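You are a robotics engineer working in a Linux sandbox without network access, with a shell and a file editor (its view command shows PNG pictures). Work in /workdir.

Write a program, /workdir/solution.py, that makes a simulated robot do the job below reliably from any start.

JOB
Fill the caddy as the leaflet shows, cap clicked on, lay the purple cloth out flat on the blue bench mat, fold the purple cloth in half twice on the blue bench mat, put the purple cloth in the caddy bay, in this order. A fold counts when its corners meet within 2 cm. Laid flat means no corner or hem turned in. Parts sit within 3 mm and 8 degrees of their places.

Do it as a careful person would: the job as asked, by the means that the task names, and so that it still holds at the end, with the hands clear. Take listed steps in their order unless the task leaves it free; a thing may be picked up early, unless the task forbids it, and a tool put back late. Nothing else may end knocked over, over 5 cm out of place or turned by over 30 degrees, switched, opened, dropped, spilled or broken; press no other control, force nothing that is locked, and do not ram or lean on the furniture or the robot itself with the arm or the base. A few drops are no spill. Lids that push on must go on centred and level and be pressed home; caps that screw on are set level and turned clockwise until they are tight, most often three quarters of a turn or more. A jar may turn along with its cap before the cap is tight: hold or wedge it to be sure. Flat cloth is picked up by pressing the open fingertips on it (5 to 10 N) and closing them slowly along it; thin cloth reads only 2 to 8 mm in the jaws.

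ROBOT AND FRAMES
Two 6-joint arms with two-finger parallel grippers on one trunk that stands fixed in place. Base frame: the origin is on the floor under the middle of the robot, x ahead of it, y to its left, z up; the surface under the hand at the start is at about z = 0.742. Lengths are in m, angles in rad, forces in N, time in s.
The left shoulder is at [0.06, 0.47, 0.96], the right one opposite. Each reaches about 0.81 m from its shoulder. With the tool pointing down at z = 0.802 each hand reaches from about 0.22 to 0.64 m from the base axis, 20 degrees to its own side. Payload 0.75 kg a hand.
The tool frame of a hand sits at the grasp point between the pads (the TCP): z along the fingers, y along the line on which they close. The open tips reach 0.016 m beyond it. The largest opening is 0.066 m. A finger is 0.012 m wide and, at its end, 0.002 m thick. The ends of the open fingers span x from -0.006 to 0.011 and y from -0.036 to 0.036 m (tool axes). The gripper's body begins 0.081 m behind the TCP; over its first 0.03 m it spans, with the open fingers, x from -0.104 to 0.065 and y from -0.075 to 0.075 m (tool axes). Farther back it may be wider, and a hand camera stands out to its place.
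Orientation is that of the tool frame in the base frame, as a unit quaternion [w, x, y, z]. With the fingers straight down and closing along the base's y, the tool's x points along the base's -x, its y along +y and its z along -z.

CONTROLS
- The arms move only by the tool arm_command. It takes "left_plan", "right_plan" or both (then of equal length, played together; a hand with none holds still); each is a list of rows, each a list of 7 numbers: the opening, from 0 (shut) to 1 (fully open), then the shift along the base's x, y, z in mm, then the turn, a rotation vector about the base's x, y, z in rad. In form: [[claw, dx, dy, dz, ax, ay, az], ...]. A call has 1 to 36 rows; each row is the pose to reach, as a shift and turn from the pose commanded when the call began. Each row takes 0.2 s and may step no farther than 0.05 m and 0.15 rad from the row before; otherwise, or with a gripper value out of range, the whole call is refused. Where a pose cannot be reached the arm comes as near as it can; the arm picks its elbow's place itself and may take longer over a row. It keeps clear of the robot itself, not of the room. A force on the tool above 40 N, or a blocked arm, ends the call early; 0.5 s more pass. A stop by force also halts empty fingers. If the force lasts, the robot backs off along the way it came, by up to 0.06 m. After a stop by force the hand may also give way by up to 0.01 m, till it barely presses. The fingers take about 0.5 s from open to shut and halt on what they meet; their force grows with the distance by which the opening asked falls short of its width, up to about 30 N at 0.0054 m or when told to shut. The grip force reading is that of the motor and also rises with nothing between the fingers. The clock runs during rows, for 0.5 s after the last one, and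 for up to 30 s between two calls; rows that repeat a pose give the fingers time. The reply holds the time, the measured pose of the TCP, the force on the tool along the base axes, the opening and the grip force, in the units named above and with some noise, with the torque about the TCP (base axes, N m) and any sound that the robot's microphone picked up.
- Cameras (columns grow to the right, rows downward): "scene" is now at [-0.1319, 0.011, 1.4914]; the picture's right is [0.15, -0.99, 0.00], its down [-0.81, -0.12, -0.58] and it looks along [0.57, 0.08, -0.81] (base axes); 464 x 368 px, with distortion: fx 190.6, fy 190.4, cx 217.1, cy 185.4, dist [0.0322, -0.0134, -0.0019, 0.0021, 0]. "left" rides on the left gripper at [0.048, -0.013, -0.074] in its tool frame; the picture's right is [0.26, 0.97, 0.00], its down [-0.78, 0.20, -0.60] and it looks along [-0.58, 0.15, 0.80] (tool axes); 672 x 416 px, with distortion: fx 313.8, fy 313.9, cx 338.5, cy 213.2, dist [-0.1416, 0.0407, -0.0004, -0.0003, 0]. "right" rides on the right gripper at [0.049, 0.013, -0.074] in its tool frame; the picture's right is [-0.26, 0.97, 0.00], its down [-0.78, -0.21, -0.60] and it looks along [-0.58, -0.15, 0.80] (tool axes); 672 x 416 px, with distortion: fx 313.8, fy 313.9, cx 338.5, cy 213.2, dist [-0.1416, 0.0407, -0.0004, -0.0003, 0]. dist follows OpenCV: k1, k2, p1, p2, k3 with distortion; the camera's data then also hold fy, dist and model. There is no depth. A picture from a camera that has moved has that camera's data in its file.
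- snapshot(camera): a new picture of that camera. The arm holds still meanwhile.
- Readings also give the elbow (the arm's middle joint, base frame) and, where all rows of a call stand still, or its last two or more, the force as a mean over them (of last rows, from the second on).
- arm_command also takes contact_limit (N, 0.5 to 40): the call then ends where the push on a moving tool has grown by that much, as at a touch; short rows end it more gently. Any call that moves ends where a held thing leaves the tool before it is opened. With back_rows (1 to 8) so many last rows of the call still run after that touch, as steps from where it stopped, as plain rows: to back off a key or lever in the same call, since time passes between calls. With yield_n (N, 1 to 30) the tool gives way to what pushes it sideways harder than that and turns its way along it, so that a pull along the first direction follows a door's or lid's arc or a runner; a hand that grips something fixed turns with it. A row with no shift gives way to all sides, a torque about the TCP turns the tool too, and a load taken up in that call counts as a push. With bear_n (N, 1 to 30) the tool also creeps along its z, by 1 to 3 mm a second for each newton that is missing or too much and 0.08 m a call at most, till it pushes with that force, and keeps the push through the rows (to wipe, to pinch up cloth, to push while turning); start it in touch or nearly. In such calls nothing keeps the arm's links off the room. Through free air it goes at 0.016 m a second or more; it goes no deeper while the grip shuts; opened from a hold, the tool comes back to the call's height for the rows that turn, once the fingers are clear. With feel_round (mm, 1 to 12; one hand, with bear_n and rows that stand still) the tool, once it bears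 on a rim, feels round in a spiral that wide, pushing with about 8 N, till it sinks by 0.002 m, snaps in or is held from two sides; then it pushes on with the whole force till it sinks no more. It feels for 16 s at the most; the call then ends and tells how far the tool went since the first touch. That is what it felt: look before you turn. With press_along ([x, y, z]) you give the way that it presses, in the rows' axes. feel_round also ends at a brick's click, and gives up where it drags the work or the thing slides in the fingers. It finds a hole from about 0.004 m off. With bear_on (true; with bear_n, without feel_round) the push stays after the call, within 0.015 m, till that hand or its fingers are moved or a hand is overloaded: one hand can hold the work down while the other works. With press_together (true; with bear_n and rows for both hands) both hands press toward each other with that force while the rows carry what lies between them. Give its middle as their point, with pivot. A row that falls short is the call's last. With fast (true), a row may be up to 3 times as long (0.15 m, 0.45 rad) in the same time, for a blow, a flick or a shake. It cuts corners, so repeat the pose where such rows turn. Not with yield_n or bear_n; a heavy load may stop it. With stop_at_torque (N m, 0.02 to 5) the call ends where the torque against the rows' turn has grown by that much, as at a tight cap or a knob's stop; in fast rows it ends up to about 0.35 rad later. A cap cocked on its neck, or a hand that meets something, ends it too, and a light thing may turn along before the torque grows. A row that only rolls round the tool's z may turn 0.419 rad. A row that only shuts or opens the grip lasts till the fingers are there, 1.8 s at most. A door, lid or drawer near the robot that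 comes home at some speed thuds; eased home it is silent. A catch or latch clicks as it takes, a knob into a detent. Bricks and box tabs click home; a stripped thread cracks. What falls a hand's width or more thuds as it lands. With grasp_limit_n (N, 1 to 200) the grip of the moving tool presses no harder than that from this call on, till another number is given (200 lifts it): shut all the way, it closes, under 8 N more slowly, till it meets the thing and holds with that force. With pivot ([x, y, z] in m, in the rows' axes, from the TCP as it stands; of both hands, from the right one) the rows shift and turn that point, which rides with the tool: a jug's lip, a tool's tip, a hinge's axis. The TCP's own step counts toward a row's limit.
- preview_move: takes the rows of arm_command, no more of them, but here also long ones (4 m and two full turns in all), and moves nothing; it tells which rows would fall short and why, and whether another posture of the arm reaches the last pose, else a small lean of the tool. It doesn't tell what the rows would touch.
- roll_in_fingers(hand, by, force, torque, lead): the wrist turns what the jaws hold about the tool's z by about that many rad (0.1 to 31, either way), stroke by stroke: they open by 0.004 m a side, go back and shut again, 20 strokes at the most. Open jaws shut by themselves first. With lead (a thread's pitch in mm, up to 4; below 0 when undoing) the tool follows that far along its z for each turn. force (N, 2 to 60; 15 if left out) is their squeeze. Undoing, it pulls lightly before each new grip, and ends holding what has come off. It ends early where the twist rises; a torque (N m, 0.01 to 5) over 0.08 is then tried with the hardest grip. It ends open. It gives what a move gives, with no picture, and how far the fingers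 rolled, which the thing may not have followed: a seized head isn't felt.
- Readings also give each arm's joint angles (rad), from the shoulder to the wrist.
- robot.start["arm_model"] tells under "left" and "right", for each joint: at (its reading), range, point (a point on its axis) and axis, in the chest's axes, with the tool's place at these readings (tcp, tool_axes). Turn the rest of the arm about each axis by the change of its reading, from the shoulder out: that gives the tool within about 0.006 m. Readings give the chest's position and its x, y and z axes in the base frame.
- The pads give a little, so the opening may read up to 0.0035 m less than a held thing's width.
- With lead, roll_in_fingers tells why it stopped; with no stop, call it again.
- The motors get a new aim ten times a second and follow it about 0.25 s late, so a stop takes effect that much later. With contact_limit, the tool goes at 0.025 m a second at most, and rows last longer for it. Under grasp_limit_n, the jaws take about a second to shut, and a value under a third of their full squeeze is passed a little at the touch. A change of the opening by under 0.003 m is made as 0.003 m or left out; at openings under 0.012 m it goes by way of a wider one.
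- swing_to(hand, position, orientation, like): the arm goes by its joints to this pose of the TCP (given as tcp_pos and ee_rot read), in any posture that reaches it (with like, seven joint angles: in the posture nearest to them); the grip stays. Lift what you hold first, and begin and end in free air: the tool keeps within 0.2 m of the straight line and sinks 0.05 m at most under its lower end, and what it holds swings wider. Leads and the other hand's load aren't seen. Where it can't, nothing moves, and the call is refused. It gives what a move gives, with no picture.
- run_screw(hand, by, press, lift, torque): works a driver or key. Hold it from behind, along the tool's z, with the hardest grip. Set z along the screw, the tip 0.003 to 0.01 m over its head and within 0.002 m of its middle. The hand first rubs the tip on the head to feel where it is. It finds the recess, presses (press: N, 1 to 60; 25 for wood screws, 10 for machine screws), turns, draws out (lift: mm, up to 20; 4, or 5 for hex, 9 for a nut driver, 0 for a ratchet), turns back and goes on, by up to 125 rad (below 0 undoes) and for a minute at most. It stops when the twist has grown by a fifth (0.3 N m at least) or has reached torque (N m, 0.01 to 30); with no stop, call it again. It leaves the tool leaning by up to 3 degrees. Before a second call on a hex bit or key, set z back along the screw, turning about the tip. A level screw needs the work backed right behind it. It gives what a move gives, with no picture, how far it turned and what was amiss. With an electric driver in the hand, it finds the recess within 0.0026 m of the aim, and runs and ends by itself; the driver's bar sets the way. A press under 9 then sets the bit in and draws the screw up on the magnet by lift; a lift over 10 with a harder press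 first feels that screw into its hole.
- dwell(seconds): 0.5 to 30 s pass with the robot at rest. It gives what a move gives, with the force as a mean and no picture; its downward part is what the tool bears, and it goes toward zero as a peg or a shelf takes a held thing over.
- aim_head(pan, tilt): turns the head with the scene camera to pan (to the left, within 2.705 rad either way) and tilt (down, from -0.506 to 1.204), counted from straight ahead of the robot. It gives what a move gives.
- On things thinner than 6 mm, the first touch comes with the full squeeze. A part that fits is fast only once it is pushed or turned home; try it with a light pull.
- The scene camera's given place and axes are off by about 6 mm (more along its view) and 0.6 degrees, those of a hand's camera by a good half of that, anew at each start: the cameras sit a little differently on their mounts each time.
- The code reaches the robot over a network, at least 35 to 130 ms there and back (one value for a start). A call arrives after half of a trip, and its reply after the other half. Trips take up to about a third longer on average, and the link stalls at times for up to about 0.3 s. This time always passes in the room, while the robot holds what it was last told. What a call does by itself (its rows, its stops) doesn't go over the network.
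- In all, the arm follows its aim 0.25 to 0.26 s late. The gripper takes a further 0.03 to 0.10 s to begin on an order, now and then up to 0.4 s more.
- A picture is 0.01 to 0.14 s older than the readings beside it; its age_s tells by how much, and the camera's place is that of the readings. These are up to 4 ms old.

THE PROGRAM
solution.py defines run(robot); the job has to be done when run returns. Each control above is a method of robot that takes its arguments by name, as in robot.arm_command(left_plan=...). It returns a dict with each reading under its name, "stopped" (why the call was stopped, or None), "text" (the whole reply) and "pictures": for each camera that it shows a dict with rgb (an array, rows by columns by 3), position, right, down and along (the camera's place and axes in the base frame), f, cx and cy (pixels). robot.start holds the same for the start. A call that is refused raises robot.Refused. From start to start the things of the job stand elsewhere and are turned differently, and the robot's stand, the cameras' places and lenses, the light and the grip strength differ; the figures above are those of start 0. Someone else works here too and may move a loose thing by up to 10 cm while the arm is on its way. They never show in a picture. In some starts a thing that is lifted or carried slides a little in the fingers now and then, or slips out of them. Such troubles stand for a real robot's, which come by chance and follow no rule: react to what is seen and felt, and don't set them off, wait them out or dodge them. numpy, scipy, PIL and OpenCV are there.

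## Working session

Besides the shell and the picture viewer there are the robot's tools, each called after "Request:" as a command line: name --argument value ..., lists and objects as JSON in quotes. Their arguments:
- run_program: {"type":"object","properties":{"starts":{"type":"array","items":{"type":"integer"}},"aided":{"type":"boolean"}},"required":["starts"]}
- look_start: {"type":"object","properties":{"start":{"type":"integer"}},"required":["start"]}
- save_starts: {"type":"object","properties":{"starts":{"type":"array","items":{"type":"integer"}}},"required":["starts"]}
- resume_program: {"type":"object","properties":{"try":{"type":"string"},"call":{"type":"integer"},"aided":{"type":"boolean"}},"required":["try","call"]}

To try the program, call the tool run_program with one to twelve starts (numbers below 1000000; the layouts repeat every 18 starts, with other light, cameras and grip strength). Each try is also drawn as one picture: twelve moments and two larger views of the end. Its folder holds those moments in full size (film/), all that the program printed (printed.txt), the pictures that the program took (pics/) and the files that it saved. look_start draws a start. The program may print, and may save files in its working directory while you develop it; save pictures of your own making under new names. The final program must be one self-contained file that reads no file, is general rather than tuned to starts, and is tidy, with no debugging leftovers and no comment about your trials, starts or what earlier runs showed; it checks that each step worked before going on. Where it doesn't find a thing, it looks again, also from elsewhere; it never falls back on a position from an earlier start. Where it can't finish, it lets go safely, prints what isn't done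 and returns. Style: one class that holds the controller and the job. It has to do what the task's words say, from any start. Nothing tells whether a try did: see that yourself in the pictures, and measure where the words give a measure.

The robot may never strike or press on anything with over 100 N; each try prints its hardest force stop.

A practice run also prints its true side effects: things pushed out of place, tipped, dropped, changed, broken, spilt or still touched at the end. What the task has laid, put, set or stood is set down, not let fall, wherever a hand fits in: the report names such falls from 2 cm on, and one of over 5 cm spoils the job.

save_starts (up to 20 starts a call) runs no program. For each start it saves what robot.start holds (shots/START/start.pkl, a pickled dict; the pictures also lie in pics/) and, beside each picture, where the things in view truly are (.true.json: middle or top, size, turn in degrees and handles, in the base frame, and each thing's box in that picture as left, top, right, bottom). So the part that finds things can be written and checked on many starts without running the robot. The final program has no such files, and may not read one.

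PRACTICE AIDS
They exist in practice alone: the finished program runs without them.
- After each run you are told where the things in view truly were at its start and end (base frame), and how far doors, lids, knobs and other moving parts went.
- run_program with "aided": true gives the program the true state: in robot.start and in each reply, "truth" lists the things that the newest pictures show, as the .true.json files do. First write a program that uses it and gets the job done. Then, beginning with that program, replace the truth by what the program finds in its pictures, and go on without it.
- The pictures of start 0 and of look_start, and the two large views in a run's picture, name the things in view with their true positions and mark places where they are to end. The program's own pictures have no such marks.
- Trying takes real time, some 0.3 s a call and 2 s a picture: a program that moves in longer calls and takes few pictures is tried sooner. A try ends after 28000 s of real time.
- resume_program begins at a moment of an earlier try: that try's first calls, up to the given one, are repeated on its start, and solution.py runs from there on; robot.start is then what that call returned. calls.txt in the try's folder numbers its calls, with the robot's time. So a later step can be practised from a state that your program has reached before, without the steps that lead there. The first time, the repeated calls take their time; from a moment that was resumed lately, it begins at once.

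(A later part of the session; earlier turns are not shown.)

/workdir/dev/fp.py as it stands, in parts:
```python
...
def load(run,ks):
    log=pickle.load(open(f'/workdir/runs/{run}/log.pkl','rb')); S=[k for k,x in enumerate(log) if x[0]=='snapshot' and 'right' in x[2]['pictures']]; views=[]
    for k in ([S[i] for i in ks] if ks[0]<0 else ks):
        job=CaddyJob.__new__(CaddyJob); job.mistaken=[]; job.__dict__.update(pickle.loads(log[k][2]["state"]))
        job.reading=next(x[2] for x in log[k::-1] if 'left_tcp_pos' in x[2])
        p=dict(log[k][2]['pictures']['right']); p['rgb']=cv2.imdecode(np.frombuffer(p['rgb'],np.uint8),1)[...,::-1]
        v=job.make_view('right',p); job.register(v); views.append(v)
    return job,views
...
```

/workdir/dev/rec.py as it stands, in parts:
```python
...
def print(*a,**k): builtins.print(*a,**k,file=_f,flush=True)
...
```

```bash
cd /workdir && cat src/40_robot.py
```

```text
class CaddyJob:
    """The controller of both arms, and the job."""

    # ------------------------------------------------------------ state and readings

    def __init__(self, robot):
        self.robot = robot
        self.reading = robot.start
        self.arms = {side: self.make_arm(side) for side in SIDES}
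        self.slots = {"left": slice(0, 15), "right": slice(15, 30), "mat": slice(30, 33), "caddy": slice(33, 36)}
        self.belief = np.zeros(36)
        self.doubt = None
        self.leaflet, self.head_error = None, np.zeros(3)
        self.parts, self.seated, self.mistaken = {}, [], []
        self.held = None
        self.cloth, self.spent = None, []

    def make_arm(self, side):
        start = self.robot.start
        model, chest = start["arm_model"][side], np.array(start["chest position"])
        arm = SimpleNamespace(
            home=np.array(model["at"])[JOINTS], points=np.array(model["point"])[JOINTS] + chest,
            axes=unit(np.array(model["axis"])[JOINTS]), limits=np.array(model["range"])[JOINTS],
            home_pose=frame(model["tcp"] + chest, Rotation.from_matrix(np.transpose(model["tool_axes"])).as_matrix()),
            grip=1.0, flip=0, first_picture=start["pictures"][side])
        arm.angles, arm.command = arm.home.copy(), arm.home.copy()
        arm.given_mount = arm.mount = np.linalg.inv(arm.home_pose) @ self.camera_pose(start["pictures"][side])
        return arm

    @staticmethod
    def camera_pose(picture):
        axes = np.c_[picture["right"], picture["down"], picture["along"]]
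        return frame(picture["position"], Rotation.from_matrix(axes).as_matrix())

    def take_reading(self, reply):
        self.reading = reply
        for side, arm in self.arms.items():
            angles = np.array(reply[side + "_joint angles"])[JOINTS]
            pose, jacobian = chain(arm, angles)
            arm.angles = angles + np.linalg.pinv(jacobian[:3]) @ (reply[side + "_tcp_pos"] - pose[:3, 3])

    def tool(self, side):
        """Where the tool truly is."""
        return bent_chain(self.arms[side], self.arms[side].angles, self.belief[self.slots[side]])[0]

    def gap(self, side):
        return self.reading[side + "_finger_gap"]

    def landmark(self, name):
        return flat_frame(self.belief[self.slots[name]])

    # ------------------------------------------------------------ motion

    def angles_for(self, side, pose, guess=None):
        arm = self.arms[side]
        return joint_angles(arm, pose, arm.angles if guess is None else guess, self.belief[self.slots[side]])

    def send(self, commands, grips=None, **options):
        """Play joint commands as rows; False if the arm stopped or fell short."""
        rows = {side: np.array([self.arms[side].command, *path]) for side, path in commands.items()}
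        strides = np.max([[np.linalg.norm(difference(*(chain(self.arms[side], end)[0] for end in ends)).reshape(2, 3),
                                          axis=1) / (0.046, 0.135) for ends in zip(path, path[1:])]
                          for side, path in rows.items()], (0, 2))
        times = np.concatenate([np.linspace(row, row + 1, int(stride) + 2)[1:] for row, stride in enumerate(strides)])
        for first in range(0, len(times), 36):
            plans = {}
            for side, path in rows.items():
                arm, plan = self.arms[side], plans.setdefault(side + "_plan", [])
                origin = chain(arm, arm.command)[0]
                openings = np.broadcast_to((grips or {}).get(side, arm.grip), len(strides))
                for time in times[first:first + 36]:
                    arm.command = np.array([np.interp(time, range(len(path)), joint) for joint in path.T])
                    arm.grip = float(openings[int(np.ceil(time)) - 1])
                    change = difference(origin, chain(arm, arm.command)[0])
                    plan.append([arm.grip, *(change[:3] * 1000).tolist(), *change[3:].tolist()])
            self.take_reading(self.robot.arm_command(**plans, **options))
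            halted = self.reading["stopped"] or "short" in self.reading["text"]
            for side in commands if halted else ():
                self.arms[side].command = self.arms[side].angles.copy()
            if self.held and self.gap("right") < 0.008:
                del self.parts[self.held[0]]
                self.held = None
                raise Slipped("a part slipped out of the fingers")
            if halted:
                return False
        return True

    def move(self, paths, step=0.04, grips=None, free=True, **options):
        """Take the tools through true poses, leading each joint by its friction's dead band."""
        paths = {side: [self.tool(side), *path] for side, path in paths.items()}
        changes = {side: np.array([difference(*ends) for ends in zip(path, path[1:])]) for side, path in paths.items()}
        lengths = np.max([np.linalg.norm(change.reshape(-1, 2, 3), axis=2) / (step, 0.12)
                          for change in changes.values()], (0, 2))
        times = np.concatenate([np.linspace(leg, leg + 1, int(length) + 2)[1:] for leg, length in enumerate(lengths)])
        last = times[-1] - (times[-2] if len(times) > 1 else 0.0)
        times = np.r_[times[:-1], times[-1] - last * np.array([0.4, 0.12, 0.0])]
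        commands, leads = {}, {}
        for side, path in paths.items():
            arm, commands[side] = self.arms[side], []
            angles = anchor = arm.angles
            lead = np.clip(arm.command - angles, -DEAD_BAND, DEAD_BAND)
            for time in times:
                leg = int(np.ceil(time)) - 1
                angles = self.angles_for(side, nudge(path[leg], changes[side][leg] * (time - leg)), angles)[0]
                moved = np.abs(angles - anchor) > 0.001
                lead, anchor = np.where(moved, np.sign(angles - anchor) * DEAD_BAND, lead), np.where(moved, angles, anchor)
                commands[side].append(angles + lead)
            leads[side] = lead
        done = self.send(commands, grips, **options)
        for side in paths if done and free else ():
            self.arms[side].command = self.arms[side].angles + leads[side]
        return done

    def go(self, side, *poses, grip=None, **options):
        return self.move({side: poses}, grips=None if grip is None else {side: grip}, **options)

    def set_grip(self, side, grip, **options):
        return self.send({side: [self.arms[side].command]}, {side: grip}, **options)

    def obstacles(self, *skipped, arm=None):
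        """The things on the bench, and an arm if asked, as a tree of points."""
        points = [carry(self.leaflet, leaflet_points())]
        if arm:
            tool, hand = self.tool(arm), hand_points(self.gap(arm))
            wrist, ball = carry(tool, (0, 0, -HAND)), 0.04 * unit(lattice((-1, -1, -1), *2 * np.eye(3), spacing=0.7))
            bones = [lattice(wrist, end - wrist, spacing=0.03) for end in (self.reading[arm + "_elbow"], carry(tool, (0, 0, -0.13)))]
            points += [carry(tool, hand), (np.vstack(bones)[:, None] + ball).reshape(-1, 3)]
        points += [] if "caddy" in skipped else [carry(self.landmark("caddy"), caddy_points())]
        points += [carry(pose, part_points(name)) for name, pose in self.parts.items() if name not in skipped]
        return cKDTree(np.vstack(points))

    @staticmethod
    def clearance(obstacles, points, poses, spacing=0.012):
        """How near points that ride with the tool come to the obstacles on the way through these poses."""
        way = [poses[0]]
        for start, end in zip(poses, poses[1:]):
            change = difference(start, end)
            count = int((np.linalg.norm(change[:3]) + 0.15 * np.linalg.norm(change[3:])) / spacing) + 1
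            way += [nudge(start, change * (index + 1) / count) for index in range(count)]
        placed = np.array([carry(pose, points) for pose in way])
        from_trunk = np.maximum(placed[..., 0] - TRUNK_FRONT, placed[..., 2] - TRUNK_TOP).min() - 0.012
        from_bench = (placed[..., 2] + 0.012 * (points[:, 2] > -0.03)).min() - BENCH
        return min(obstacles.query(placed, distance_upper_bound=0.03)[0].min(), from_trunk, from_bench, 0.03)

    def reaches(self, side, *poses):
        """Whether the arm goes through these poses well within its joints' range."""
        angles = np.array([posture(self.arms[side], pose) for pose in poses])
        return bool(np.all((angles > EASY_RANGE[0]) & (angles < EASY_RANGE[1])) and np.all(np.abs(np.diff(angles[:, 5])) < 3))

    def heading(self, side, point):
        """The direction in which an arm points when it reaches for a point."""
        return heading_of(np.asarray(point)[:2] - self.arms[side].points[0][:2])

    def travel(self, side, goal, grip=None):
        """Go to a pose by the shortest of several ways that keeps the hand and its load clear of the things."""
        start, obstacles = self.tool(side), self.obstacles(*self.held[:1] if self.held else (), arm=OTHER[side])
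        points = hand_points(max(self.gap(side), (grip or 0) * OPENING))
        if self.held:
            points = np.vstack([points, carry(self.held[1], part_points(self.held[0]))])
        wanted = min(0.025, *(self.clearance(obstacles, points, [end]) - 0.002 for end in (start, goal)))
        best = (-np.inf, None)
        for height, retreat in ((0, 0), (0.88, 0), (0.94, 0), (0.94, 0.06), (1.0, 0.06), (1.0, 0.14), (1.1, 0.14)):
            stops = [shifted(end, UP * max(height - end[2, 3], 0) - retreat * bearing(self.heading(side, end[:3, 3])))
                     for end in (start, goal) if height]
            if all(self.reaches(side, pose) for pose in stops):
                way = self.by_joints(side, [start, *stops, goal])
                best = max(best, (self.clearance(obstacles, points, [start, *way], 0.02), way), key=lambda option: option[0])
            if best[0] >= wanted:
                break
        if best[0]<wanted: print('    travel',len(best[1]),round(best[0],3),round(wanted,3))
        self.go(side, *best[1], grip=grip, step=0.045)
        if np.linalg.norm((self.tool(side) - goal)[:3, 3]) > 0.03:
            raise Trouble(f"the {side} arm was stopped on its way")

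    def by_joints(self, side, stops):
        """The poses that a tool passes while the joints turn evenly from each stop to the next."""
        arm, way = self.arms[side], []
        for start, end in zip(stops, stops[1:]):
            first, last = posture(arm, start), posture(arm, end)
            count = int(max(np.linalg.norm((end - start)[:3, 3]) / 0.036, np.linalg.norm(last - first) / 0.13)) + 1
            way += [chain(arm, angles)[0] for angles in np.linspace(first, last, count + 1)[1:-1]] + [end]
        return way

    def park(self, side):
        """Take a hand out of the other's way and out of the pictures."""
        if np.linalg.norm((self.tool(side) - PARKED[side])[:3, 3]) > 0.03:
            self.travel(side, PARKED[side])

    # ------------------------------------------------------------ looking

    def snapshot(self, camera):
        picture = self.robot.snapshot(camera=camera)["pictures"][camera]
        return self.make_view(camera, picture)

    def make_view(self, camera, picture):
        rgb = cv2.GaussianBlur(picture["rgb"].astype(np.float32), (0, 0), 0.7)
        view = SimpleNamespace(camera=camera, rgb=rgb, maps=colour_maps(rgb), pose=self.camera_pose(picture),
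                               focal=np.array([picture["f"], picture.get("fy", picture["f"])]),
                               centre=np.array([picture["cx"], picture["cy"]]),
                               distortion=picture.get("dist", np.zeros(5)), clear=np.ones(rgb.shape[:2], np.float32))
        if camera in SIDES:
            view.angles, view.gap = self.arms[camera].angles, self.gap(camera)
        return view

    def fit_mount(self, side, views):
        """Find how the camera sits on its hand from the outline of the open fingers."""
        arm, edges = self.arms[side], finger_edges(views[0].gap)
        brightest = SimpleNamespace(**vars(views[0]))
        brightest.rgb = np.max([view.rgb for view in views], 0)
        brightest.maps = colour_maps(brightest.rgb)

        def mount(change):
            return arm.given_mount @ nudge(np.eye(4), change)
        fit = fit_edges(brightest, lambda change: outline_pixels(brightest, edges, np.eye(4), mount(change)),
                        edges.colours, np.diag([0.003, 0.003, 0.007, 0.005, 0.005, 0.005]) ** 2, 0.5)
        arm.mount = mount(fit.found)
        return fit

    def register(self, view):
        """Correct a hand picture's pose, and the belief about arm, mat and caddy, by the edges it shows."""
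        side, arm = view.camera, self.arms[view.camera]
        view.clear = view.past_fingers = finger_mask(view, arm.mount, view.gap, 4)
        view.pose = bent_chain(arm, view.angles, self.belief[self.slots[side]])[0] @ arm.mount
        view.clear = hide(view, carry(self.leaflet, leaflet_points()[::7]), 6).clear
        if self.held:
            view.clear = hide(view, carry(self.tool(side) @ self.held[1], part_points(self.held[0])), 8).clear

        def tool_at(errors):
            return bent_chain(arm, view.angles, errors)[0]
        errors = self.belief[self.slots[side]]
        tool = tool_at(errors)
        link = np.zeros((12, 36))
        link[:6, self.slots[side]] = slopes(lambda values: difference(tool, tool_at(values)), errors)[1]
        link[6:, 30:] = np.eye(6)
        spread = link @ self.doubt @ link.T + np.diag(np.r_[POSE_NOISE, np.zeros(6)] ** 2)
        mat = mat_edges()
        caddy = caddy_edges(carry(np.linalg.inv(self.landmark("caddy")) @ tool, arm.mount[:3, 3]))

        def place(change):
            camera, places = nudge(tool, change[:6]) @ arm.mount, self.belief[30:] + change[6:]
            return np.concatenate([outline_pixels(view, mat, flat_frame(places[:3]), camera),
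                                   outline_pixels(view, caddy, flat_frame(places[3:]), camera)], 1)
        fit = fit_edges(view, place, np.r_[mat.colours, caddy.colours], spread)
        gain = self.doubt @ link.T @ np.linalg.inv(spread)
        self.belief = self.belief + gain @ fit.found
        self.doubt = self.doubt - gain @ (spread - fit.spread) @ gain.T
        view.tool = nudge(tool, fit.found[:6])
        view.pose, view.clear = view.tool @ arm.mount, view.past_fingers
        for name in self.seated:
            self.parts[name] = self.seat(name)
        count = len(mat.colours)
        view.caddy_share = (fit.heed[count:].sum() + 5) / (fit.in_view[count:].sum() + 5)
        return fit

    def unsettle(self, shift=0.003):
        """Allow for the caddy having slid."""
        self.doubt[33:, 33:] += np.diag([shift, shift, 6 * shift]) ** 2

    def look(self, side):
        view = self.snapshot(side)
        fit = self.register(view)
        print('    look',(fit.found*1000).round(1),int(fit.heed.sum()),fit.in_view.sum(),'caddy',round(view.caddy_share,2))
        return view

    @staticmethod
    def find_landmark(view, name):
        """Where the mat, the caddy or the leaflet stands in the head's picture, and how well it fits there."""
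        if name == "mat":
            half, reach, height = MAT_HALF, 12, 0.0
            patches = [(-half, half, {"mat": 3, "any": -1})]
        elif name == "caddy":
            (x, y), reach, height = CADDY_HALF, 40, RIM_HEIGHT
            patches = [((-x, -y), (FOAM_NEAR, y), {"light": 1, "mat": -2}),
                       ((FOAM_NEAR, -y), (x, y), {"dark": 2, "light": -1, "mat": -2}),
                       ((-x - 0.02, -y - 0.02), (x + 0.02, y + 0.02), {"mat": 1})]
        else:
            y, reach, height = LEAFLET_HALF, 28, 0.0
            patches = [((0, -y), (0.1, y), {"light": 1, "mat": -3}), ((-0.04, -y), (0, y), {"mat": 2}),
                       ((0, -y - 0.04), (0.06, y + 0.04), {"mat": 1})]
        place = best_placement(view, patches, np.radians(np.arange(-reach, reach + 1, 4)), BENCH + height)
        eye = carry(np.linalg.inv(flat_frame(place)), view.pose[:3, 3])
        edges = {"mat": mat_edges(), "caddy": caddy_edges(eye), "leaflet": leaflet_edges()}[name]
        fit = fit_edges(view, lambda change: outline_pixels(view, edges, flat_frame(place + change)),
                        edges.colours, np.diag([0.012, 0.012, 0.03]) ** 2)
        return place + fit.found, fit.heed.mean()

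    def calibrate(self, side, poses):
        """Take pictures from these poses and learn how the arm truly stands, in the order that explains them best."""
        views = []
        for pose in poses:
            self.travel(side, pose, grip=1.0)
            views.append(self.snapshot(side))
        self.fit_mount(side, views)
        belief, doubt = self.belief, self.doubt

        def learn(first, start):
            self.belief, self.doubt = start, doubt
            return sum(self.register(view).heed.sum() for view in views[first:] + views[:first]), first, self.belief
        tries = [learn(first, belief) for first in range(len(views))]
        print('CAL',side,[round(t[0]) for t in tries],round(learn(*max(tries, key=lambda attempt: attempt[:2])[1:])[0]))
        return views

    def survey(self):
        """Find the bench's things and learn how the right arm truly stands."""
        self.move({side: [shifted(PARKED[side], UP * 0.04)] for side in SIDES})
        scene = self.snapshot("scene")
        caddy, leaflet = self.find_landmark(scene, "caddy")[0], self.find_landmark(scene, "leaflet")[0]
        self.leaflet = flat_frame(leaflet)
        bare = scene
        for points in (trunk_points(), carry(self.leaflet, leaflet_points()), carry(flat_frame(caddy), caddy_points())):
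            bare = hide(bare, points)
        self.belief[30:] = np.r_[self.find_landmark(bare, "mat")[0], caddy]
        self.doubt = np.diag(np.r_[ARM_ERRORS, ARM_ERRORS, [0.004, 0.004, 0.015] * 2] ** 2)
        for axis in (30, 31):
            self.doubt[np.ix_([axis, axis + 3], [axis, axis + 3])] += 0.010 ** 2
        self.doubt[30, 30] += 0.008 ** 2
        views = self.calibrate("right", self.lookouts())
        self.head_error = self.belief[33:] - caddy
        self.leaflet = self.landmark("caddy") @ np.linalg.inv(flat_frame(caddy)) @ self.leaflet
        self.find_parts(views, PROFILES)

    def lookouts(self):
        """Poses from which the right hand sees the caddy and the mat around it."""
        x, y = self.belief[33:35]
        return [tool_pose((x + ahead, y + aside, height), heading, lean) for ahead, aside, height, heading, lean in
                ((-0.02, -0.10, 1.0, 0.7, 0.05), (0.06, -0.07, 1.0, 0.0, 0.45), (0.0, 0.03, 0.96, -0.4, -0.1),
                 (0.03, 0.13, 1.0, 0.2, 0.4), (0.0, 0.18, 1.0, 0.6, 0.05))]
```

```bash
cd /workdir && cat src/80_fold.py src/85_stow.py src/30_cloth_vision.py; cat dev/cl.py dev/rec.py dev/mk.sh dev/e1.py
```

```text
    # ------------------------------------------------------------ folding

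    def folding_place(self):
        """Where the cloth folded once suits both hands best: the near end of its open hem, and that hem's direction."""
        angle, x, y = (grid.ravel() for grid in np.meshgrid(
            np.arange(0.1, 1.3, 0.05), np.arange(0.2, 0.4, 0.005), np.arange(-0.2, 0.2, 0.005)))
        along, across = np.c_[np.sin(angle), np.cos(angle)], np.c_[np.cos(angle), -np.sin(angle)]

        def spot(far, wide):
            return np.c_[x, y] + (far * along + wide * across) * CLOTH / 2

        def reach(side, far, wide):
            return np.linalg.norm(spot(far, wide) - self.arms[side].points[0][:2], axis=1)
        margins = [x - 0.245, 0.61 - reach("left", 0.1, 0.1), 0.69 - reach("left", 1.9, 0.95),
                   0.725 - reach("right", 1.85, 0.95), 0.67 - reach("right", 1.5, 0.85),
                   self.from_leaflet(spot(2, 1)) - 0.005, self.from_leaflet(spot(2.4, 0.5)),
                   np.linalg.norm(spot(0, 1.5) - self.parts["bottle"][:2, 3], axis=1) - 0.09]
        for far in (0, 1, 2):
            margins += [0.012 - outside(self.landmark("mat"), MAT_HALF, spot(far, wide)) for wide in (0, 1)]
            margins += [outside(self.landmark("caddy"), CADDY_HALF, spot(far / 2, 1)) - 0.025]
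        best = np.argmin(np.exp(-np.array(margins) / 0.008).sum(0) + 0.5 * (angle - 0.9) ** 2)
        return spot(0, 0)[best], along[best]

    def aim_at_middle(self, side, touch, hem):
        """Go over a hem's middle and correct the touch by a close look at the hem and its ends."""
        middle, along = hem.mean(0), unit(hem[1] - hem[0])
        self.hover(side, touch, height=0.075)
        outline = self.close_up(side, middle, 0.19)
        offsets = outline.points[outline.seen] - middle
        ends = [offsets[np.linalg.norm(offsets + middle - end, axis=1) < 0.04] @ along for end in hem]
        slide = (np.percentile(ends[0], 20) + np.percentile(ends[1], 80)) / 2 if min(map(len, ends)) > 25 else 0.0
        nearest = offsets[np.argmin(np.linalg.norm(offsets, axis=1))]
        print('ACT slide',round(slide*1000,1),[len(e) for e in ends])
        touch.pose = shifted(touch.pose, (*(nearest + (slide - nearest @ along) * along), 0))

    def fold_once(self, corners, near, along):
        """Lift the sheet by the middles of its side hems and lay it down doubled; the right hand keeps its hold."""
        hems = {"left": corners[:2], "right": corners[2:]}
        inward = {side: unit((hems[OTHER[side]] - hems[side]).sum(0)) for side in SIDES}
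        touches = self.handiest({side: self.touches(side, hems[side].mean(0) + 0.014 * inward[side], heading_of(inward[side]), flips=[0])
                                 for side in SIDES})
        for side in SIDES:
            self.aim_at_middle(side, touches[side], hems[side])
        half = np.linalg.norm(carry(touches["left"].pose, TIP) - carry(touches["right"].pose, TIP)) / 2
        across, centre, yaw, end_yaw = -leftward(along), corners.mean(0), heading_of(inward["left"]), heading_of(-along)
        end = near + CLOTH / 2 * along + (CLOTH / 2 - 0.012) * across
        stations = [self.between_hands(centre + share * (end - 0.185 * across - centre), 0.16 - 0.015 * share, yaw + share * (end_yaw - yaw), half)
                    for share in np.linspace(0, 1, 4)]
        stations += [self.between_hands(end - back * across, height, end_yaw, half, lead)
                     for back, height, lead in ((0.18, 0.135, 0), (0.11, 0.107, 0), (0.035, 0.04, -0.3), (0, 0.018, -0.3))]
        paths = self.plan(stations)
        self.pinch({side: touch.pose for side, touch in touches.items()})
        self.bring(paths)
        self.cloth = near + CLOTH / 2 * (along + across / 2)
        self.release(["left"])
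        self.lift(["left"])

    def open_corner(self, outline, place, along, across):
        """The outermost corner of the layers near a place, whose hems run from it in these two directions."""
        points = outline.points[outline.seen & (np.linalg.norm(outline.points - place, axis=1) < 0.045)]
        if len(points) < 12:
            raise Trouble("a corner of the folded cloth is not in its place")
        return sum(direction * np.percentile(points @ direction, 8) for direction in (along, across))

    def take_corners(self, near, along):
        """Scoop up both layers at their near corner; where the lower one stays, set the upper one back from it and try again."""
        across, heading = -leftward(along), heading_of(along)
        bite = INSET * across + (PINCH / 2 - OVERHANG) * along
        ways = self.handiest({"left": self.touches("left", near + bite, heading - np.pi / 2, PINCH / 2 * along),
                              "right": self.holds("right", self.tips("right"), heading - 0.3, -0.6 * across, 80)})
        self.bring({"right": [ways["right"].pose]})
        for _ in range(4):
            self.hover("left", ways["left"])
            near = self.open_corner(self.close_up("left", near), near, along, across)
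            ways["left"].place = near + bite
            patch = lattice(above(near - 0.006 * across, 0.002), (*(0.036 * along), 0), (*(0.022 * across), 0), spacing=0.002)
            if self.scoop_layers("left", ways["left"], along, patch, 0.032):
                return
        raise Trouble("the lower layer's corner does not come up")

    def fold_again(self, near, along):
        """Carry the near end of the doubled cloth over to its far end: its crease in the right hand, its corners in the left."""
        across, crease, views = -leftward(along), self.tips("right")[:2], []
        for corner in (near + CLOTH * along, near):
            self.travel("left", self.viewpoint("left", ring(corner, 0.06), np.arange(-1.2, 1.3, 0.4)), grip=1.0)
            views.append(self.look("left"))
        outline = cloth_outline(views)
        if outline is None:
            raise Trouble("the folded cloth is not to be seen")
        near, far = self.open_corner(outline, near, along, across), self.open_corner(outline, near + CLOTH * along, -along, across)
        length, along = np.linalg.norm(far - near), unit(far - near)
        across, heading = -leftward(along), heading_of(along)
        mism(self,f'half {length:.3f} {(crease[:2]-near)@across:.3f} {outline.area/CLOTH**2:.2f}')
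        self.take_corners(near, along)
        start = self.tips("left")[:2]

        def over(*steps):
            ends = far + INSET * across - 0.033 * along, crease + along * ((far - crease) @ along - 0.025)
            return self.plan([{
                "left": self.holds("left", above(start + share * (ends[0] - start), height), heading - np.pi / 2,
                                   0.3 * across - 0.64 * max(2 * share - 1, -0.2) * along),
                "right": self.holds("right", above(crease + share * (ends[1] - crease), height + 0.006),
                                    heading - np.pi * min(share + 0.04, 1), -0.45 * across, 80)} for share, height in steps])
        self.bring(over((0.3, 0.085), (0.5, 0.10)))
        try:
            far = self.open_corner(self.close_up("left", far), far, -along, across)
        except Trouble:
            print('ACT far corner unseen')
        self.bring(over((0.7, 0.08), (0.9, 0.04), (1, 0.018)))
        self.cloth = far + CLOTH / 4 * (across - along)
        self.release(SIDES, 0.3)
        self.move({side: [shifted(self.tool(side), UP * 0.02 - 0.04 * self.tool(side)[:3, 2])] for side in SIDES}, step=0.015)
        return far, along

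    def press_corner(self, far, along):
        """Draw the shut fingers low over the packet's open corners, which lays down what the grip has bent up."""
        across = -leftward(along)

        def over(*steps):
            return self.plan([{"left": self.holds("left", above(far + 0.008 * across + beyond * along, height),
                                                  heading_of(along) - np.pi / 2, 0.1 * (across + along))} for beyond, height in steps])
        self.move(over((-0.035, 0.06)), 0.015, {"left": PINCH / OPENING})
        mism(self,'released'); uv(self,along,across,far)
        far = self.open_corner(self.close_up("left", far), far, -along, across)
        self.move(over((-0.042, 0.03)), 0.01, {"left": 0.0})
        self.move(over((-0.038, 0.012), (-0.022, 0.011), (-0.008, 0.007)), 0.008)
        self.lift(["left"], 0.05)
        mism(self,'pressed'); uv(self,along,across,far)

    def find_packet(self, along):
        """The corners of the twice folded cloth, anticlockwise from its open one."""
        outline = self.find_cloth()
        corners = quadrangle(outline, heading_of(along))
        sides = np.linalg.norm(corners - np.roll(corners, 1, 0), axis=1)
        print('ACT packet',(sides*1000).round(),(cKDTree(outline.points).query(corners)[0]*1000).round())
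        if np.abs(sides - CLOTH / 2 - 0.004).max() > 0.02 or outside(self.landmark("mat"), MAT_HALF, corners).max() > 0.015:
            raise Trouble("the cloth is not neatly folded")
        return corners

    # ------------------------------------------------------------ stowing

    def bay(self):
        """The frame of the middle of the caddy's bay."""
        return self.landmark("caddy") @ frame((BAY_MIDDLE, 0, 0))

    def take_packet(self, along):
        """Scoop up the packet at the middle of its first crease; returns the hand's heading."""
        for gap in (0.038, 0.046, 0.054):
            corners = self.find_packet(along)
            along = unit(corners[3] - corners[2])
            middle, inward, heading = corners[2:].mean(0) - 0.008 * along, leftward(along), heading_of(along)
            touch = self.handiest({"right": self.touches("right", middle + (gap / 2 - OVERHANG) * inward, heading,
                                                         gap / 2 * inward, gap, [0])})["right"]
            self.park("left")
            self.hover("right", touch, gap)
            shift = (self.edge_near("right", middle) - middle) @ inward * inward
            touch.place = touch.place + shift
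            patch = lattice(above(middle + shift - 0.01 * along, 0.002), (*(0.014 * inward), 0), (*(0.02 * along), 0), spacing=0.002)
            if self.scoop_layers("right", touch, inward, patch, 0.012):
                return heading
        raise Trouble("the packet does not come up whole")

    def stow(self, along):
        """Carry the packet over the rim, lay it into the bay and see that it lies within the walls."""
        heading, bay = self.take_packet(along), self.bay()
        start, middle, (ahead, aside) = self.tips("right")[:2], bay[:2, 3], bay[:2, :2].T
        yaw, entry = heading_of(ahead), middle + 0.16 * aside
        stations = [self.holds("right", above(start + share * (entry - start), 0.13), heading + share * (yaw - heading), np.zeros(2))
                    for share in (0.05, 0.5, 1)]
        stations += [self.holds("right", above(middle + short * aside, height), yaw, trail * aside) for short, height, trail in
                     ((0.13, 0.095, 0.2), (0.08, 0.07, 0.45), (0.02, 0.055, 0.5), (-0.03, 0.035, 0.5), (-0.055, 0.02, 0.45))]
        self.cloth = middle
        self.bring(self.plan([{"right": ways} for ways in stations]))
        self.release(["right"], 0.3)
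        self.go("right", shifted(self.tool("right"), UP * 0.03 - 0.06 * self.tool("right")[:3, 2]), step=0.015)
        outline = self.find_cloth()
        beyond = outside(self.bay(), (BAY_HALF, BAY_HALF), outline.points)
        mism(self,f'stowed {beyond.max():.3f} {outline.area/CLOTH**2:.2f}'); uv(self,ahead,aside,middle)
        if np.mean(beyond > 0.008) > 0.08 or outline.area < 0.2 * CLOTH ** 2:
            raise Trouble("the cloth does not lie folded in the bay")


def cloth_outline(views, low=(0.08, -0.6), high=(0.76, 0.7), cell=0.0015):
    """The cloth's outline on the bench, anticlockwise in even steps, and where the pictures confirm it."""
    grid = ground_grid(low, high, cell, BENCH + 0.002)
    cloth, bare = 0.0, 0.0
    for view in views:
        pixels = project(view, grid)
        weight = sample(view.clear, pixels) * (0.3 / np.linalg.norm(grid - view.pose[:3, 3], axis=-1)) ** 3
        purple = sample(view.maps["purple"], pixels)
        cloth = cloth + weight * purple
        bare = bare + weight * (1 - purple) * sample(np.maximum(view.maps["mat"], view.maps["light"]), pixels)
    mask = (cloth > 1.2 * bare + 0.01).astype(np.uint8)
    contours = cv2.findContours(cv2.morphologyEx(mask, cv2.MORPH_OPEN, np.ones((3, 3), np.uint8)),
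                                cv2.RETR_EXTERNAL, cv2.CHAIN_APPROX_NONE)[0]
    contour = max(contours, key=cv2.contourArea, default=None)
    if contour is None or cv2.contourArea(contour) * cell ** 2 < 0.001:
        return None
    points = gaussian_filter1d(contour[:, 0, ::-1] * cell + low, 1.0, axis=0, mode="wrap")
    lengths = np.r_[0, np.cumsum(np.linalg.norm(np.roll(points, -1, 0) - points, axis=1))]
    points = np.transpose([np.interp(np.arange(0, lengths[-1], STITCH), lengths[:-1], values, period=lengths[-1])
                           for values in points.T])
    along = unit(np.roll(points, -2, 0) - np.roll(points, 2, 0))
    outward = np.c_[along[:, 1], -along[:, 0]]
    seen = sample(bare.astype(np.float32), ((points + 0.005 * outward - low) / cell)[:, ::-1]) > 0.01
    return SimpleNamespace(points=points + cell / 2 * outward, seen=seen, shadow=shadow_beside(views, points, outward),
                           area=cv2.contourArea(contour) * cell ** 2,
                           centre=np.argwhere(cv2.drawContours(0 * mask, [contour], 0, 1, -1)).mean(0) * cell + low)


def shadow_beside(views, points, outward):
    """How much darker the bench is just outside an outline: little by a thin hem, more by a thick fold."""
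    probes = points[:, None] + outward[:, None] * np.array([0.005, 0.008, 0.021, 0.026])[:, None]
    pixels = [project(view, np.dstack([probes, np.full(probes.shape[:2], BENCH)])) for view in views]
    shown = np.array([sample(view.clear, at).min(1) > 0.99 for view, at in zip(views, pixels)])
    drops = np.array([np.log(sample(view.rgb, at).sum(-1) + 20) @ (-0.5, -0.5, 0.5, 0.5) for view, at in zip(views, pixels)])
    return np.sum(np.clip(drops, -0.1, 0.4) * shown, 0) / np.maximum(shown.sum(0), 1)


def cloth_corners(outline):
    """The points of an outline that may be corners, best first, each with its hems' directions and straight lengths."""
    points, count = outline.points, len(outline.points)
    ahead, behind = unit(np.roll(points, -6, 0) - points), unit(np.roll(points, 6, 0) - points)
    bend = np.pi - np.arctan2(cross(ahead, behind), np.sum(ahead * behind, 1)) % (2 * np.pi)
    corners = []
    for index in np.flatnonzero((bend > 0.8) & (bend == maximum_filter1d(bend, 11, mode="wrap"))):
        hems, runs, anchors = [], [], []
        for way in (1, -1):
            stretch = points[(index + way * np.arange(2, count // 2)) % count]
            seen = np.cumprod(outline.seen[(index + way * np.arange(2, count // 2)) % count])
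            run = 6
            while run < seen.sum() and np.abs(cross(stretch[:run] - stretch[0], unit(stretch[run] - stretch[0]))).max() < 0.0025:
                run += 1
            near = stretch[:min(run - 1, 20)]
            direction = np.linalg.svd(near - near.mean(0))[2][0]
            hems.append(direction * np.sign(direction @ (near[-1] - near[0])))
            runs.append((run + 2) * STITCH * seen[5])
            anchors.append(near.mean(0))
        angle = np.arctan2(cross(*hems), hems[0] @ hems[1])
        if not 0.35 < angle < 2.3:
            continue
        point = anchors[0] + hems[0] * cross(anchors[1] - anchors[0], hems[1]) / cross(*hems)
        blunt = np.linalg.norm(point - points[index])
        score = (np.exp(-((angle - np.pi / 2) / 0.3) ** 2 / 2) * ramp(blunt, 0.012, 0.003)
                 * np.prod(0.3 + 0.7 * ramp(np.array(runs), 0.015, 0.06)))
        corners.append(SimpleNamespace(point=point if blunt < 0.005 else points[index], index=index, hems=np.array(hems),
                                       runs=np.array(runs), angle=angle, score=score, inward=unit(hems[0] + hems[1])))
    return sorted(corners, key=lambda corner: -corner.score)

def cloth_hems(outline):
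    """Pairs of corners, anticlockwise, that may be the ends of one hem, best first."""
    hems, count = [], len(outline.points)
    for first, second in permutations(cloth_corners(outline), 2):
        stretch = (first.index + np.arange((second.index - first.index) % count)) % count
        length, along = np.linalg.norm(second.point - first.point), unit(second.point - first.point)
        bow = np.abs(cross(outline.points[stretch] - first.point, along)).max()
        score = ((first.score * second.score) ** 0.25 * ramp(length, 0.15, 0.27) * ramp(length, 0.33, 0.3)
                 * ramp(bow, 0.11, 0.03) * np.exp(-10 * max(outline.shadow[stretch].mean(), 0)))
        hems.append(SimpleNamespace(ends=(first, second), length=length, along=along, bow=bow, score=score))
    return sorted(hems, key=lambda hem: -hem.score)


def quadrangle(outline, heading=0.0):
    """The corners of the four straight sides that fit an outline best, anticlockwise from the far left one along a heading."""
    yaw = heading + (np.radians(cv2.minAreaRect(outline.points.astype(np.float32))[2] + 45) - heading) % (np.pi / 2) - np.pi / 4
    tips = np.argmax(outline.points @ bearing(yaw + np.pi / 4 + np.arange(4) * np.pi / 2)[:, :2].T, 0)
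    lines = []
    for start, end in zip(tips, np.roll(tips, -1)):
        side = np.roll(outline.points, -start, 0)[:(end - start) % len(outline.points) + 1]
        lines.append(cv2.fitLine(side.astype(np.float32), cv2.DIST_L1, 0, 1e-5, 1e-4).reshape(2, 2).astype(float))
    return np.array([anchor + along * cross(last_anchor - anchor, last) / (cross(along, last) + 1e-9)
                     for (along, anchor), (last, last_anchor) in zip(lines, np.roll(lines, 1, 0))])


def lies_flat(outline, corners):
    """Whether an outline is the cloth's full square, with no corner or hem turned in."""
    sides = np.linalg.norm(corners - np.roll(corners, 1, 0), axis=1)
    blunt = cKDTree(outline.points).query(corners)[0]
    print('FLAT?',(sides*1000).round(),(blunt*1000).round(1))
    return outline.area > 0.96 * CLOTH ** 2 and outline.seen.mean() > 0.9 and sides.min() > CLOTH - 0.009 and blunt.max() < 0.009

def truec(job):
    return np.array(job.robot.truth['purple cloth']['own_corners'])
def seen_cloth(job,views,o):
    r=job.robot; t=r.truth.get('purple cloth',{})
    print('VIEWS',','.join(map(str,[k for k,x in enumerate(r.log) if x[0]=='snapshot'][-len(views):])),'area',o and round(o.area/CLOTH**2,2),'true',t.get('lies_open'),'seen',o and round(o.seen.mean(),2))
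def report(job,what,cs):
    if 'purple cloth' not in job.robot.truth: return print('ACT',what)
    C=truec(job)[:,:2]; print('ACT',what,[(int(np.argmin(np.linalg.norm(C-c.point,axis=1))),round(np.linalg.norm(C-c.point,axis=1).min()*1000)) for c in cs])
def mism(job,label=''):
    if 'purple cloth' not in job.robot.truth: return
    C=truec(job); D=sorted(round(float(np.linalg.norm(C[i]-C[j])*1000)) for i in range(4) for j in range(i)); print('MISMATCH',label,D,'z',((C[:,2]-BENCH)*1000).round().astype(int).tolist())
def uv(job,u,v,o): print('   uv',[(round((c[:2]-o)@u*1000),round((c[:2]-o)@v*1000),round((c[2]-BENCH)*1000)) for c in truec(job)])
def rel(job,side,cs,u):
    C=truec(job); t=job.tips(side); return [[round(1000*v) for v in ((C[c,:2]-t[:2])@u,(C[c,:2]-t[:2])@leftward(u),C[c,2]-t[2])] for c in cs]
def scoop2(self,side,touch,inward,final,force=7,tilt=0.06,keep=0.0):
    inward=np.r_[inward,0]; tilt=tilt*np.sign(cross(bearing(touch.heading),inward))
    self.press({side:hold_pose(above(touch.place,0.003),touch.heading,touch.flip,touch.lean,tilt)},force)
    pin=lambda: self.tips(side)@inward+self.gap(side)/2
    anchor,lead=pin(),0.010; tr=[]
    for _ in range(9):
        gap=self.gap(side); last=gap<0.0195
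        gaps=gap-np.array([0,1,1,1])*(0.007 if not last else gap-final)
        shifts=lead+(gap-gaps[-1])*np.array([0,0.4,0.5,0.5])*(1-keep*last)
        done=self.bear({side:np.outer(shifts,np.r_[inward,0,0,0])},{side:gaps/OPENING},force)
        slip=anchor-pin(); lead=slip*(1.2 if slip>0 else 0.7)+0.010*(not done); tr.append(round(-slip*1000))
        if done and last: break
    return tr
NAMES={'bottle':'screen cleaner bottle','tube':'swab tube','brush':'dust brush','cap':'spray cap'}
def tparts(r,label=''):
    c=r.truth['cleaning caddy']; P=flat_frame((*c['centre'][:2],np.radians(c['yaw']+90))); out=[]
    for n,k in NAMES.items():
        if k not in r.truth: continue
        t=r.truth[k]; l=carry(np.linalg.inv(P),t['centre']); s=SOCKETS['bottle' if n=='cap' else n]
        out.append(f"{n} {((l-(s[0],s[1],0))*1000).round().astype(int).tolist()} t{t['tilt']}")
    print('TRUE',label,'caddy',c['centre'][:2],c['yaw'],'bel',(r.job.belief[33:36]*1000).round(),*out)
def which(r,cands):
    def last(run,s,k): return next(x[2] for x in pickle.load(open(f'/workdir/runs/{run:03d}_start{s}/log.pkl','rb'))[k::-1] if 'right_tcp_pos' in x[2])
    c=min(cands,key=lambda c: sum(abs(np.array(r.start[h+'_tcp_pos'])-last(*c[:3])[h+'_tcp_pos']).sum() for h in SIDES))
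    job=resumed(r,*c[:3]); job.take_reading(r.start)
    for k,v in dict(mistaken=[],head_error=np.zeros(3)).items(): job.__dict__.setdefault(k,v)
    return job
def hand_uv(job,label,yaw):
    t=job.tips('right'); u=bearing(yaw)[:2]; print('ACT',label,[(round((c[:2]-t[:2])@u*1000),round((c[:2]-t[:2])@leftward(u)*1000),round((c[2]-BENCH)*1000)) for c in truec(job)])

# ---- development harness
import pickle, time, builtins
np.set_printoptions(precision=4,suppress=True,linewidth=200)
_f=open('log.txt','w')
def print(*a,**k): builtins.print(*a,**k,file=_f,flush=True)
def dumps_state(job):
    d={k:v for k,v in vars(job).items() if k not in('robot','reading','views')}
    d['arms']={h:SimpleNamespace(**{k:v for k,v in vars(a).items() if k!='first_picture'}) for h,a in job.arms.items()}
    return pickle.dumps(d)
class Rec:
    def __init__(s,robot):
        s.robot=robot; s.start=robot.start; s.Refused=robot.Refused; s.log=[]; s.truth={}; s.job=None; s.keep('start',{},robot.start)
    def keep(s,name,kw,r):
        for t in r.get('truth') or []: s.truth[t['name']]=t
        r=dict(r)
        if 'pictures' in r: r['pictures']={c:dict(p,rgb=cv2.imencode('.png',np.ascontiguousarray(p['rgb'][...,::-1]))[1].tobytes()) for c,p in r['pictures'].items()}
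        if s.job is not None: r['state']=dumps_state(s.job)
        s.log.append((name,kw,r))
    def __getattr__(s,name):
        def f(**kw):
            t=time.time(); r=getattr(s.robot,name)(**kw); r['wall']=time.time()-t
            s.keep(name,kw,r)
            if 'clock' in r:
                keys=('clock','left_','right_','chest','head pan')
                extra=' | '.join(l for l in r['text'].split('\n') if not l.startswith(keys) and 'joints allow' not in l)
                hs=[h for h in SIDES if h+'_plan' in kw]
                print(f"  #{len(s.log)-1} t={r['clock']} {name}",*[f"{h[0]} n={len(kw[h+'_plan'])} p={r[h+'_tcp_pos']} F={r[h+'_contact_force']} gap={r[h+'_finger_gap']} gf={r[h+'_finger_force']}" for h in hs],{k:v for k,v in kw.items() if not k.endswith('_plan')} or '',f"w={r['wall']:.1f}",extra[:300])
            else: print(f"  #{len(s.log)-1} {name} {kw if name=='snapshot' else ''}")
            return r
        return f
    def save(s): pickle.dump(s.log,open('log.pkl','wb'))
def run(robot):
    r=Rec(robot)
    try: main(r)
    except Exception:
        import traceback; traceback.print_exc(file=_f); builtins.print(traceback.format_exc().strip().split("\n")[-1][-100:])
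    finally: r.save()
_B=[[0.642,-0.187],[0.648,-0.327],[0.667,-0.368],[0.497,-0.221],[0.631,-0.42],[0.647,-0.424],[0.472,-0.297],[0.524,-0.116],[0.514,-0.4],[0.522,-0.335],[0.729,-0.419],[0.661,-0.244],[0.5,-0.089],[0.531,-0.405],[0.588,-0.456],[0.437,-0.096],[0.549,-0.109],[0.605,-0.136]]
def layout(r): return int(np.argmin(np.linalg.norm(np.array(_B)-r.truth['screen cleaner bottle']['centre'][:2],axis=1)))
def corners(r):
    c=r.truth['purple cloth']; C=np.array(c['own_corners']); print('CLOTH',C.round(3).tolist(),'sides',np.linalg.norm(C-np.roll(C,-1,0),axis=1).round(3),{k:v for k,v in c.items() if k not in('name','centre','corners','own_corners','box')}); return C
def resumed(r,run,start,call):
    """job with the state saved at a snapshot of an earlier try; call counts in that try's own log"""
    log=pickle.load(open(f'/workdir/runs/{run:03d}_start{start}/log.pkl','rb'))
    job=CaddyJob.__new__(CaddyJob); job.__dict__.update(pickle.loads(log[call][2]['state'])); job.robot=r; r.job=job
    job.reading=next((x[2] for x in log[call::-1] if 'left_tcp_pos' in x[2]))
    first=pickle.load(open(f'/workdir/shots/{start%18}/start.pkl','rb'))
    for h,a in job.arms.items(): a.first_picture=a.first_picture if hasattr(a,'first_picture') else first['pictures'][h]
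    for x in log[:call+1]:
        for t in x[2].get('truth') or []: r.truth[t['name']]=t
    return job
#!/bin/sh
cd /workdir; cat src/*.py dev/rec.py dev/cl.py dev/$1.py > solution.py; python3 -m py_compile solution.py && echo built
def main(r):
    job=CaddyJob(r); r.job=job
    fit=job.fit_in
    def f(n): print('PART',n); fit(n); tparts(r,n)
    CaddyJob.fit_in=lambda s,n: f(n)
    job.work(); tparts(r,'end'); mism(job,'end')
```

```bash
cd /workdir && sed -n 1,75p src/10_geom.py; cat dev/hg.py dev/os.sh dev/acts.sh dev/e47.py
```

```text
"""Fill the cleaning caddy, then spread the purple cloth, fold it twice and stow it."""
from functools import partial
from itertools import permutations, product
from types import SimpleNamespace

import cv2
import numpy as np
from scipy.ndimage import gaussian_filter1d, maximum_filter1d
from scipy.spatial import cKDTree
from scipy.spatial.transform import Rotation

SIDES, OTHER = ("left", "right"), {"left": "right", "right": "left"}
UP = np.array([0.0, 0.0, 1.0])

# The bench and its things (m). The caddy's x axis points from its bay to its sockets.
BENCH = 0.742
MAT_HALF = np.array([0.29, 0.34])
CADDY_HALF = np.array([0.135, 0.100])
RIM_HEIGHT, DIVIDER_HEIGHT, FOAM_HEIGHT, FLOOR_HEIGHT = 0.030, 0.029, 0.0278, 0.004
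FOAM_NEAR, FOAM_FAR, FOAM_SIDE = 0.0674, 0.1325, 0.0975
BAY_MIDDLE, BAY_HALF = -0.034, 0.097
SOCKETS = {"bottle": (0.1001, 0.060, 0.0157), "tube": (0.1001, 0.0, 0.0117), "brush": (0.1001, -0.060, 0.0087)}
PROFILES = {  # From the foot up: radius and height in mm, and the colour of the surface that begins there.
    "bottle": [(15, 0, "azure"), (15, 27.6, "light"), (15.4, 27.7, "light"), (15.4, 66, "azure"), (15, 66.1, "azure"),
               (15, 70.2, "azure"), (9.6, 74.4, "light"), (9.6, 86.5, "light"), (6, 86.8, "light"), (6, 98, "light")],
    "tube": [(11, 0, "light"), (11, 31.5, "light"), (11.4, 31.6, "light"), (11.4, 62.2, "light"), (11, 62.3, "light"),
             (11, 71.9, "green"), (12, 72, "green"), (12, 84, "green")],
    "brush": [(8, 0, "orange"), (8, 60, "orange"), (6.4, 65.8, "light"), (6.1, 76, "dark"), (9, 95.6, "dark"),
              (7, 103, "dark")],
    "cap": [(12.5, 0, "light"), (12.5, 28, "light")],
}
GRIP_HEIGHTS = {"bottle": 0.053, "tube": 0.057, "brush": 0.053, "cap": 0.021}
MARKS = {"bottle": ("azure", 0.014), "tube": ("green", 0.078), "brush": ("orange", 0.03), "cap": ("light", 0.014)}
CAP_SEAT, STAND_OFF, TILT = 0.073, 0.075, 0.26
LEAFLET_HALF, LEAFLET_TOP, LEAFLET_FOOT = 0.21, np.array([0.134, 0.0, 0.265]), 0.193
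CLOTH, STITCH = 0.295, 0.002
PINCH, OVERHANG, INSET = 0.044, 0.007, 0.02
PINCH_BITE, SCOOP_BITE = (PINCH / 2 + 0.008, 0.012), (PINCH / 2 - OVERHANG, 0.007)

# The robot.
JOINTS = [0, 1, 3, 4, 5, 6]
UPPER_ARM, FOREARM, HAND, ELBOW_CRANK = 0.3058, 0.300, 0.1996, 0.1955
EASY_RANGE = np.array([(-2.6, -1.5, 0.65, -2.2, 0.22, -2.85), (2.6, 1.15, 3.0, 2.2, 2.1, 2.85)])
DEAD_BAND = np.array([0.005, 0.013, 0.005, 0.002, 0.002, 0.003])
STIFFNESS = np.array([150.0, 260.0, 300.0, 80.0, 110.0, 40.0])
TRUNK_FRONT, TRUNK_TOP, HAND_ROOM = 0.158, 0.865, 0.026
OPENING, TIP = 0.066, np.array([0.003, 0.0, 0.016])
FINGER_EDGE = np.array([[13.1, 11.8, -8.0], [8.3, 0.5, 16.8], [-1.6, 0.1, 15.6], [-17.7, 4.4, -30.0]]) / 1000
FINGER_BULK = np.array([[8.3, 2.5, 16.8], [8.3, 0, 16.8], [-1.6, 0, 15.6], [-1.6, 2.5, 15.6], [-25, 6, -50],
                        [16, 5, -50], [15, 19, -21], [15, 40, -30], [15, 50, -48], [-22, 50, -48]]) / 1000
ARM_ERRORS = np.r_[0.025, 0.02, 0.025, 0.06, 0.04, 0.06, 0.04, 0.05, 0.04, [0.0015] * 3, [0.004] * 3]
POSE_NOISE = np.r_[[0.0012] * 3, [0.004] * 3]


class Trouble(Exception):
    """A step could not be done."""


class Slipped(Trouble):
    """The held part has left the fingers."""


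# ---------------------------------------------------------------- geometry

def unit(vectors):
    vectors = np.asarray(vectors, float)
    return vectors / np.maximum(np.linalg.norm(vectors, axis=-1, keepdims=True), 1e-12)


def cross(first, second):
    """The cross product of level vectors."""
    return first[..., 0] * second[..., 1] - first[..., 1] * second[..., 0]


def heading_of(vector):
# hg.py RUN START a b : true corners relative to the tips in two-handed calls
exec(open('/workdir/dev/dry.py').read())
run,start=int(sys.argv[1]),int(sys.argv[2]); log=pickle.load(open(f'/workdir/runs/{run:03d}_start{start}/log.pkl','rb')); C=None
for k,(n,kw,r) in enumerate(log):
    for t in r.get('truth') or []:
        if t['name']=='purple cloth': C=np.array(t['own_corners'])
    if int(sys.argv[3])<=k<=int(sys.argv[4]) and 'left_tcp_pos' in r and max(r['left_finger_gap'],r['right_finger_gap'])<0.012:
        job=CaddyJob.__new__(CaddyJob); job.__dict__.update(pickle.loads(r['state'])); job.take_reading(r); L,R=job.tips('left'),job.tips('right')
        i,j=[int(np.argmin(np.linalg.norm(C-p,axis=1))) for p in (L,R)]; o=[m for m in range(4) if m not in(i,j)]
        f=lambda v:(v*1000).round().astype(int).tolist()
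        print(k,n[:3],'L',f(L-(0,0,BENCH)),'d',round(np.linalg.norm(L-R)*1000),'c',f(C[i]-L),f(C[j]-R),'gap',r['left_finger_gap'],r['right_finger_gap'],'low',[f(C[m]-(0,0,BENCH))[::2] for m in o])
#!/bin/sh
# os.sh COLS RUN START [first] [count] : ortho sheet of all cloth views
cd /workdir; python3 dev/ortho.py $1 $(grep '^VIEWS' runs/$(printf %03d $2)_start$3/log.txt | tail -n +${4:-1} | head -${5:-99} | awk -v r=$2 -v s=$3 '{print r":"s":"$2}')
#!/bin/sh
# acts.sh RUN START [head]
grep -E '^(CAL|   uv|VIEWS|ACT|TROUBLE|MISMATCH|FLAT|DONE|    pinched|    travel)|stopped|short' /workdir/runs/$(printf %03d $1)_start$2/log.txt | sed -E 's/np.float64//g; s/array//g; s/^VIEWS /V/; s/ area / a/; s/ true / t/; s/ seen 1.0//; s/^ACT //; s/ +pinched/p/; s/^ *(#[0-9]+).* w=[0-9.]+ /\1 /; s/TROUBLE /T:/' | sed -E "s#SMOOTH .*#SMOOTH#; s#stopped in row . .(left|right) hand.: the held.*#HL#; s#\. # #g" | cut -c1-${4:-70} | head -${3:-99} | tr '\n' '|' | sed 's/|V/\nV/g'; echo
def main(r):
    job=CaddyJob(r); r.job=job
    job.survey(); job.survey_left()
    for k in range(4):
        o=job.find_cloth(); c=quadrangle(o)
        if k>1: lies_flat(o,c); C=truec(job); print('ACT',(np.linalg.norm(C-np.roll(C,-1,0),axis=1)*1000).round().astype(int),((C[:,2]-BENCH)*1000).round().astype(int),C[:,0].round(2))
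        if k==3: break
        try: job.hang_out(o) or job.drag_out(o)
        except Trouble as t: print('TROUBLE',t); job.put_down()
```

```bash
cd /workdir && grep -ohE "stopped.*" runs/09[0-9]_start*/log.txt | sed -E 's/[0-9]+/N/g' | cut -c1-150 | sort | uniq -c | sort -rn | head -8; python3 - <<'E'
import pickle,glob,collections
c=collections.Counter()
for f in glob.glob('/workdir/runs/099_start*/log.pkl'):
    for n,kw,r in pickle.load(open(f,'rb')):
        if r.get('stopped'): c[str(r['stopped'])[:90]]+=1
print(c)
E
grep -h "short" runs/099_start*/log.txt | sed -E 's/.* w=[0-9.]+ //' | cut -c1-200 | head -3
```

```text
      7 stopped in row N (right hand): the held thing left the tool; the commanded pose is now the measured one
      5 stopped in row N (left hand): the held thing left the tool; the commanded pose is now the measured one
      3 stopped on its way
      2 stopped in row N (right hand): the force on the tool passed its limit at N N (the readings are from after the stop); the commanded pose is now the mea
      1 stopped on its way")
Counter({'stopped in row 4 (right hand): the held thing left the tool; the commanded pose is now the': 2, 'stopped in row 8 (right hand): the held thing left the tool; the commanded pose is now the': 1, 'stopped in row 1 (right hand): the held thing left the tool; the commanded pose is now the': 1, 'stopped in row 4 (left hand): the held thing left the tool; the commanded pose is now the ': 1, 'stopped in row 5 (left hand): the held thing left the tool; the commanded pose is now the ': 1, 'stopped in row 3 (right hand): the held thing left the tool; the commanded pose is now the': 1, 'stopped in row 9 (left hand): the held thing left the tool; the commanded pose is now the ': 1, 'stopped in row 7 (left hand): the held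 thing left the tool; the commanded pose is now the ': 1, 'stopped in row 6 (right hand): the force on the tool passed its limit at 41 N (the reading': 1, 'stopped in row 8 (left hand): the held thing left the tool; the commanded pose is now the ': 1})
left hand out of reach, approached as far as the arm can: row 4 (row 4: joint 2 at its end (1 is at the shoulder); short by 0.016 m and 0.017 rad)
right hand out of reach, approached as far as the arm can: row 1 (row 1: the arm can't take that pose from this posture; short by 0.0 m and 0.105 rad)
right hand out of reach, approached as far as the arm can: row 3 (row 3: the arm would meet the robot's body; short by 0.004 m and 0.0 rad)
```

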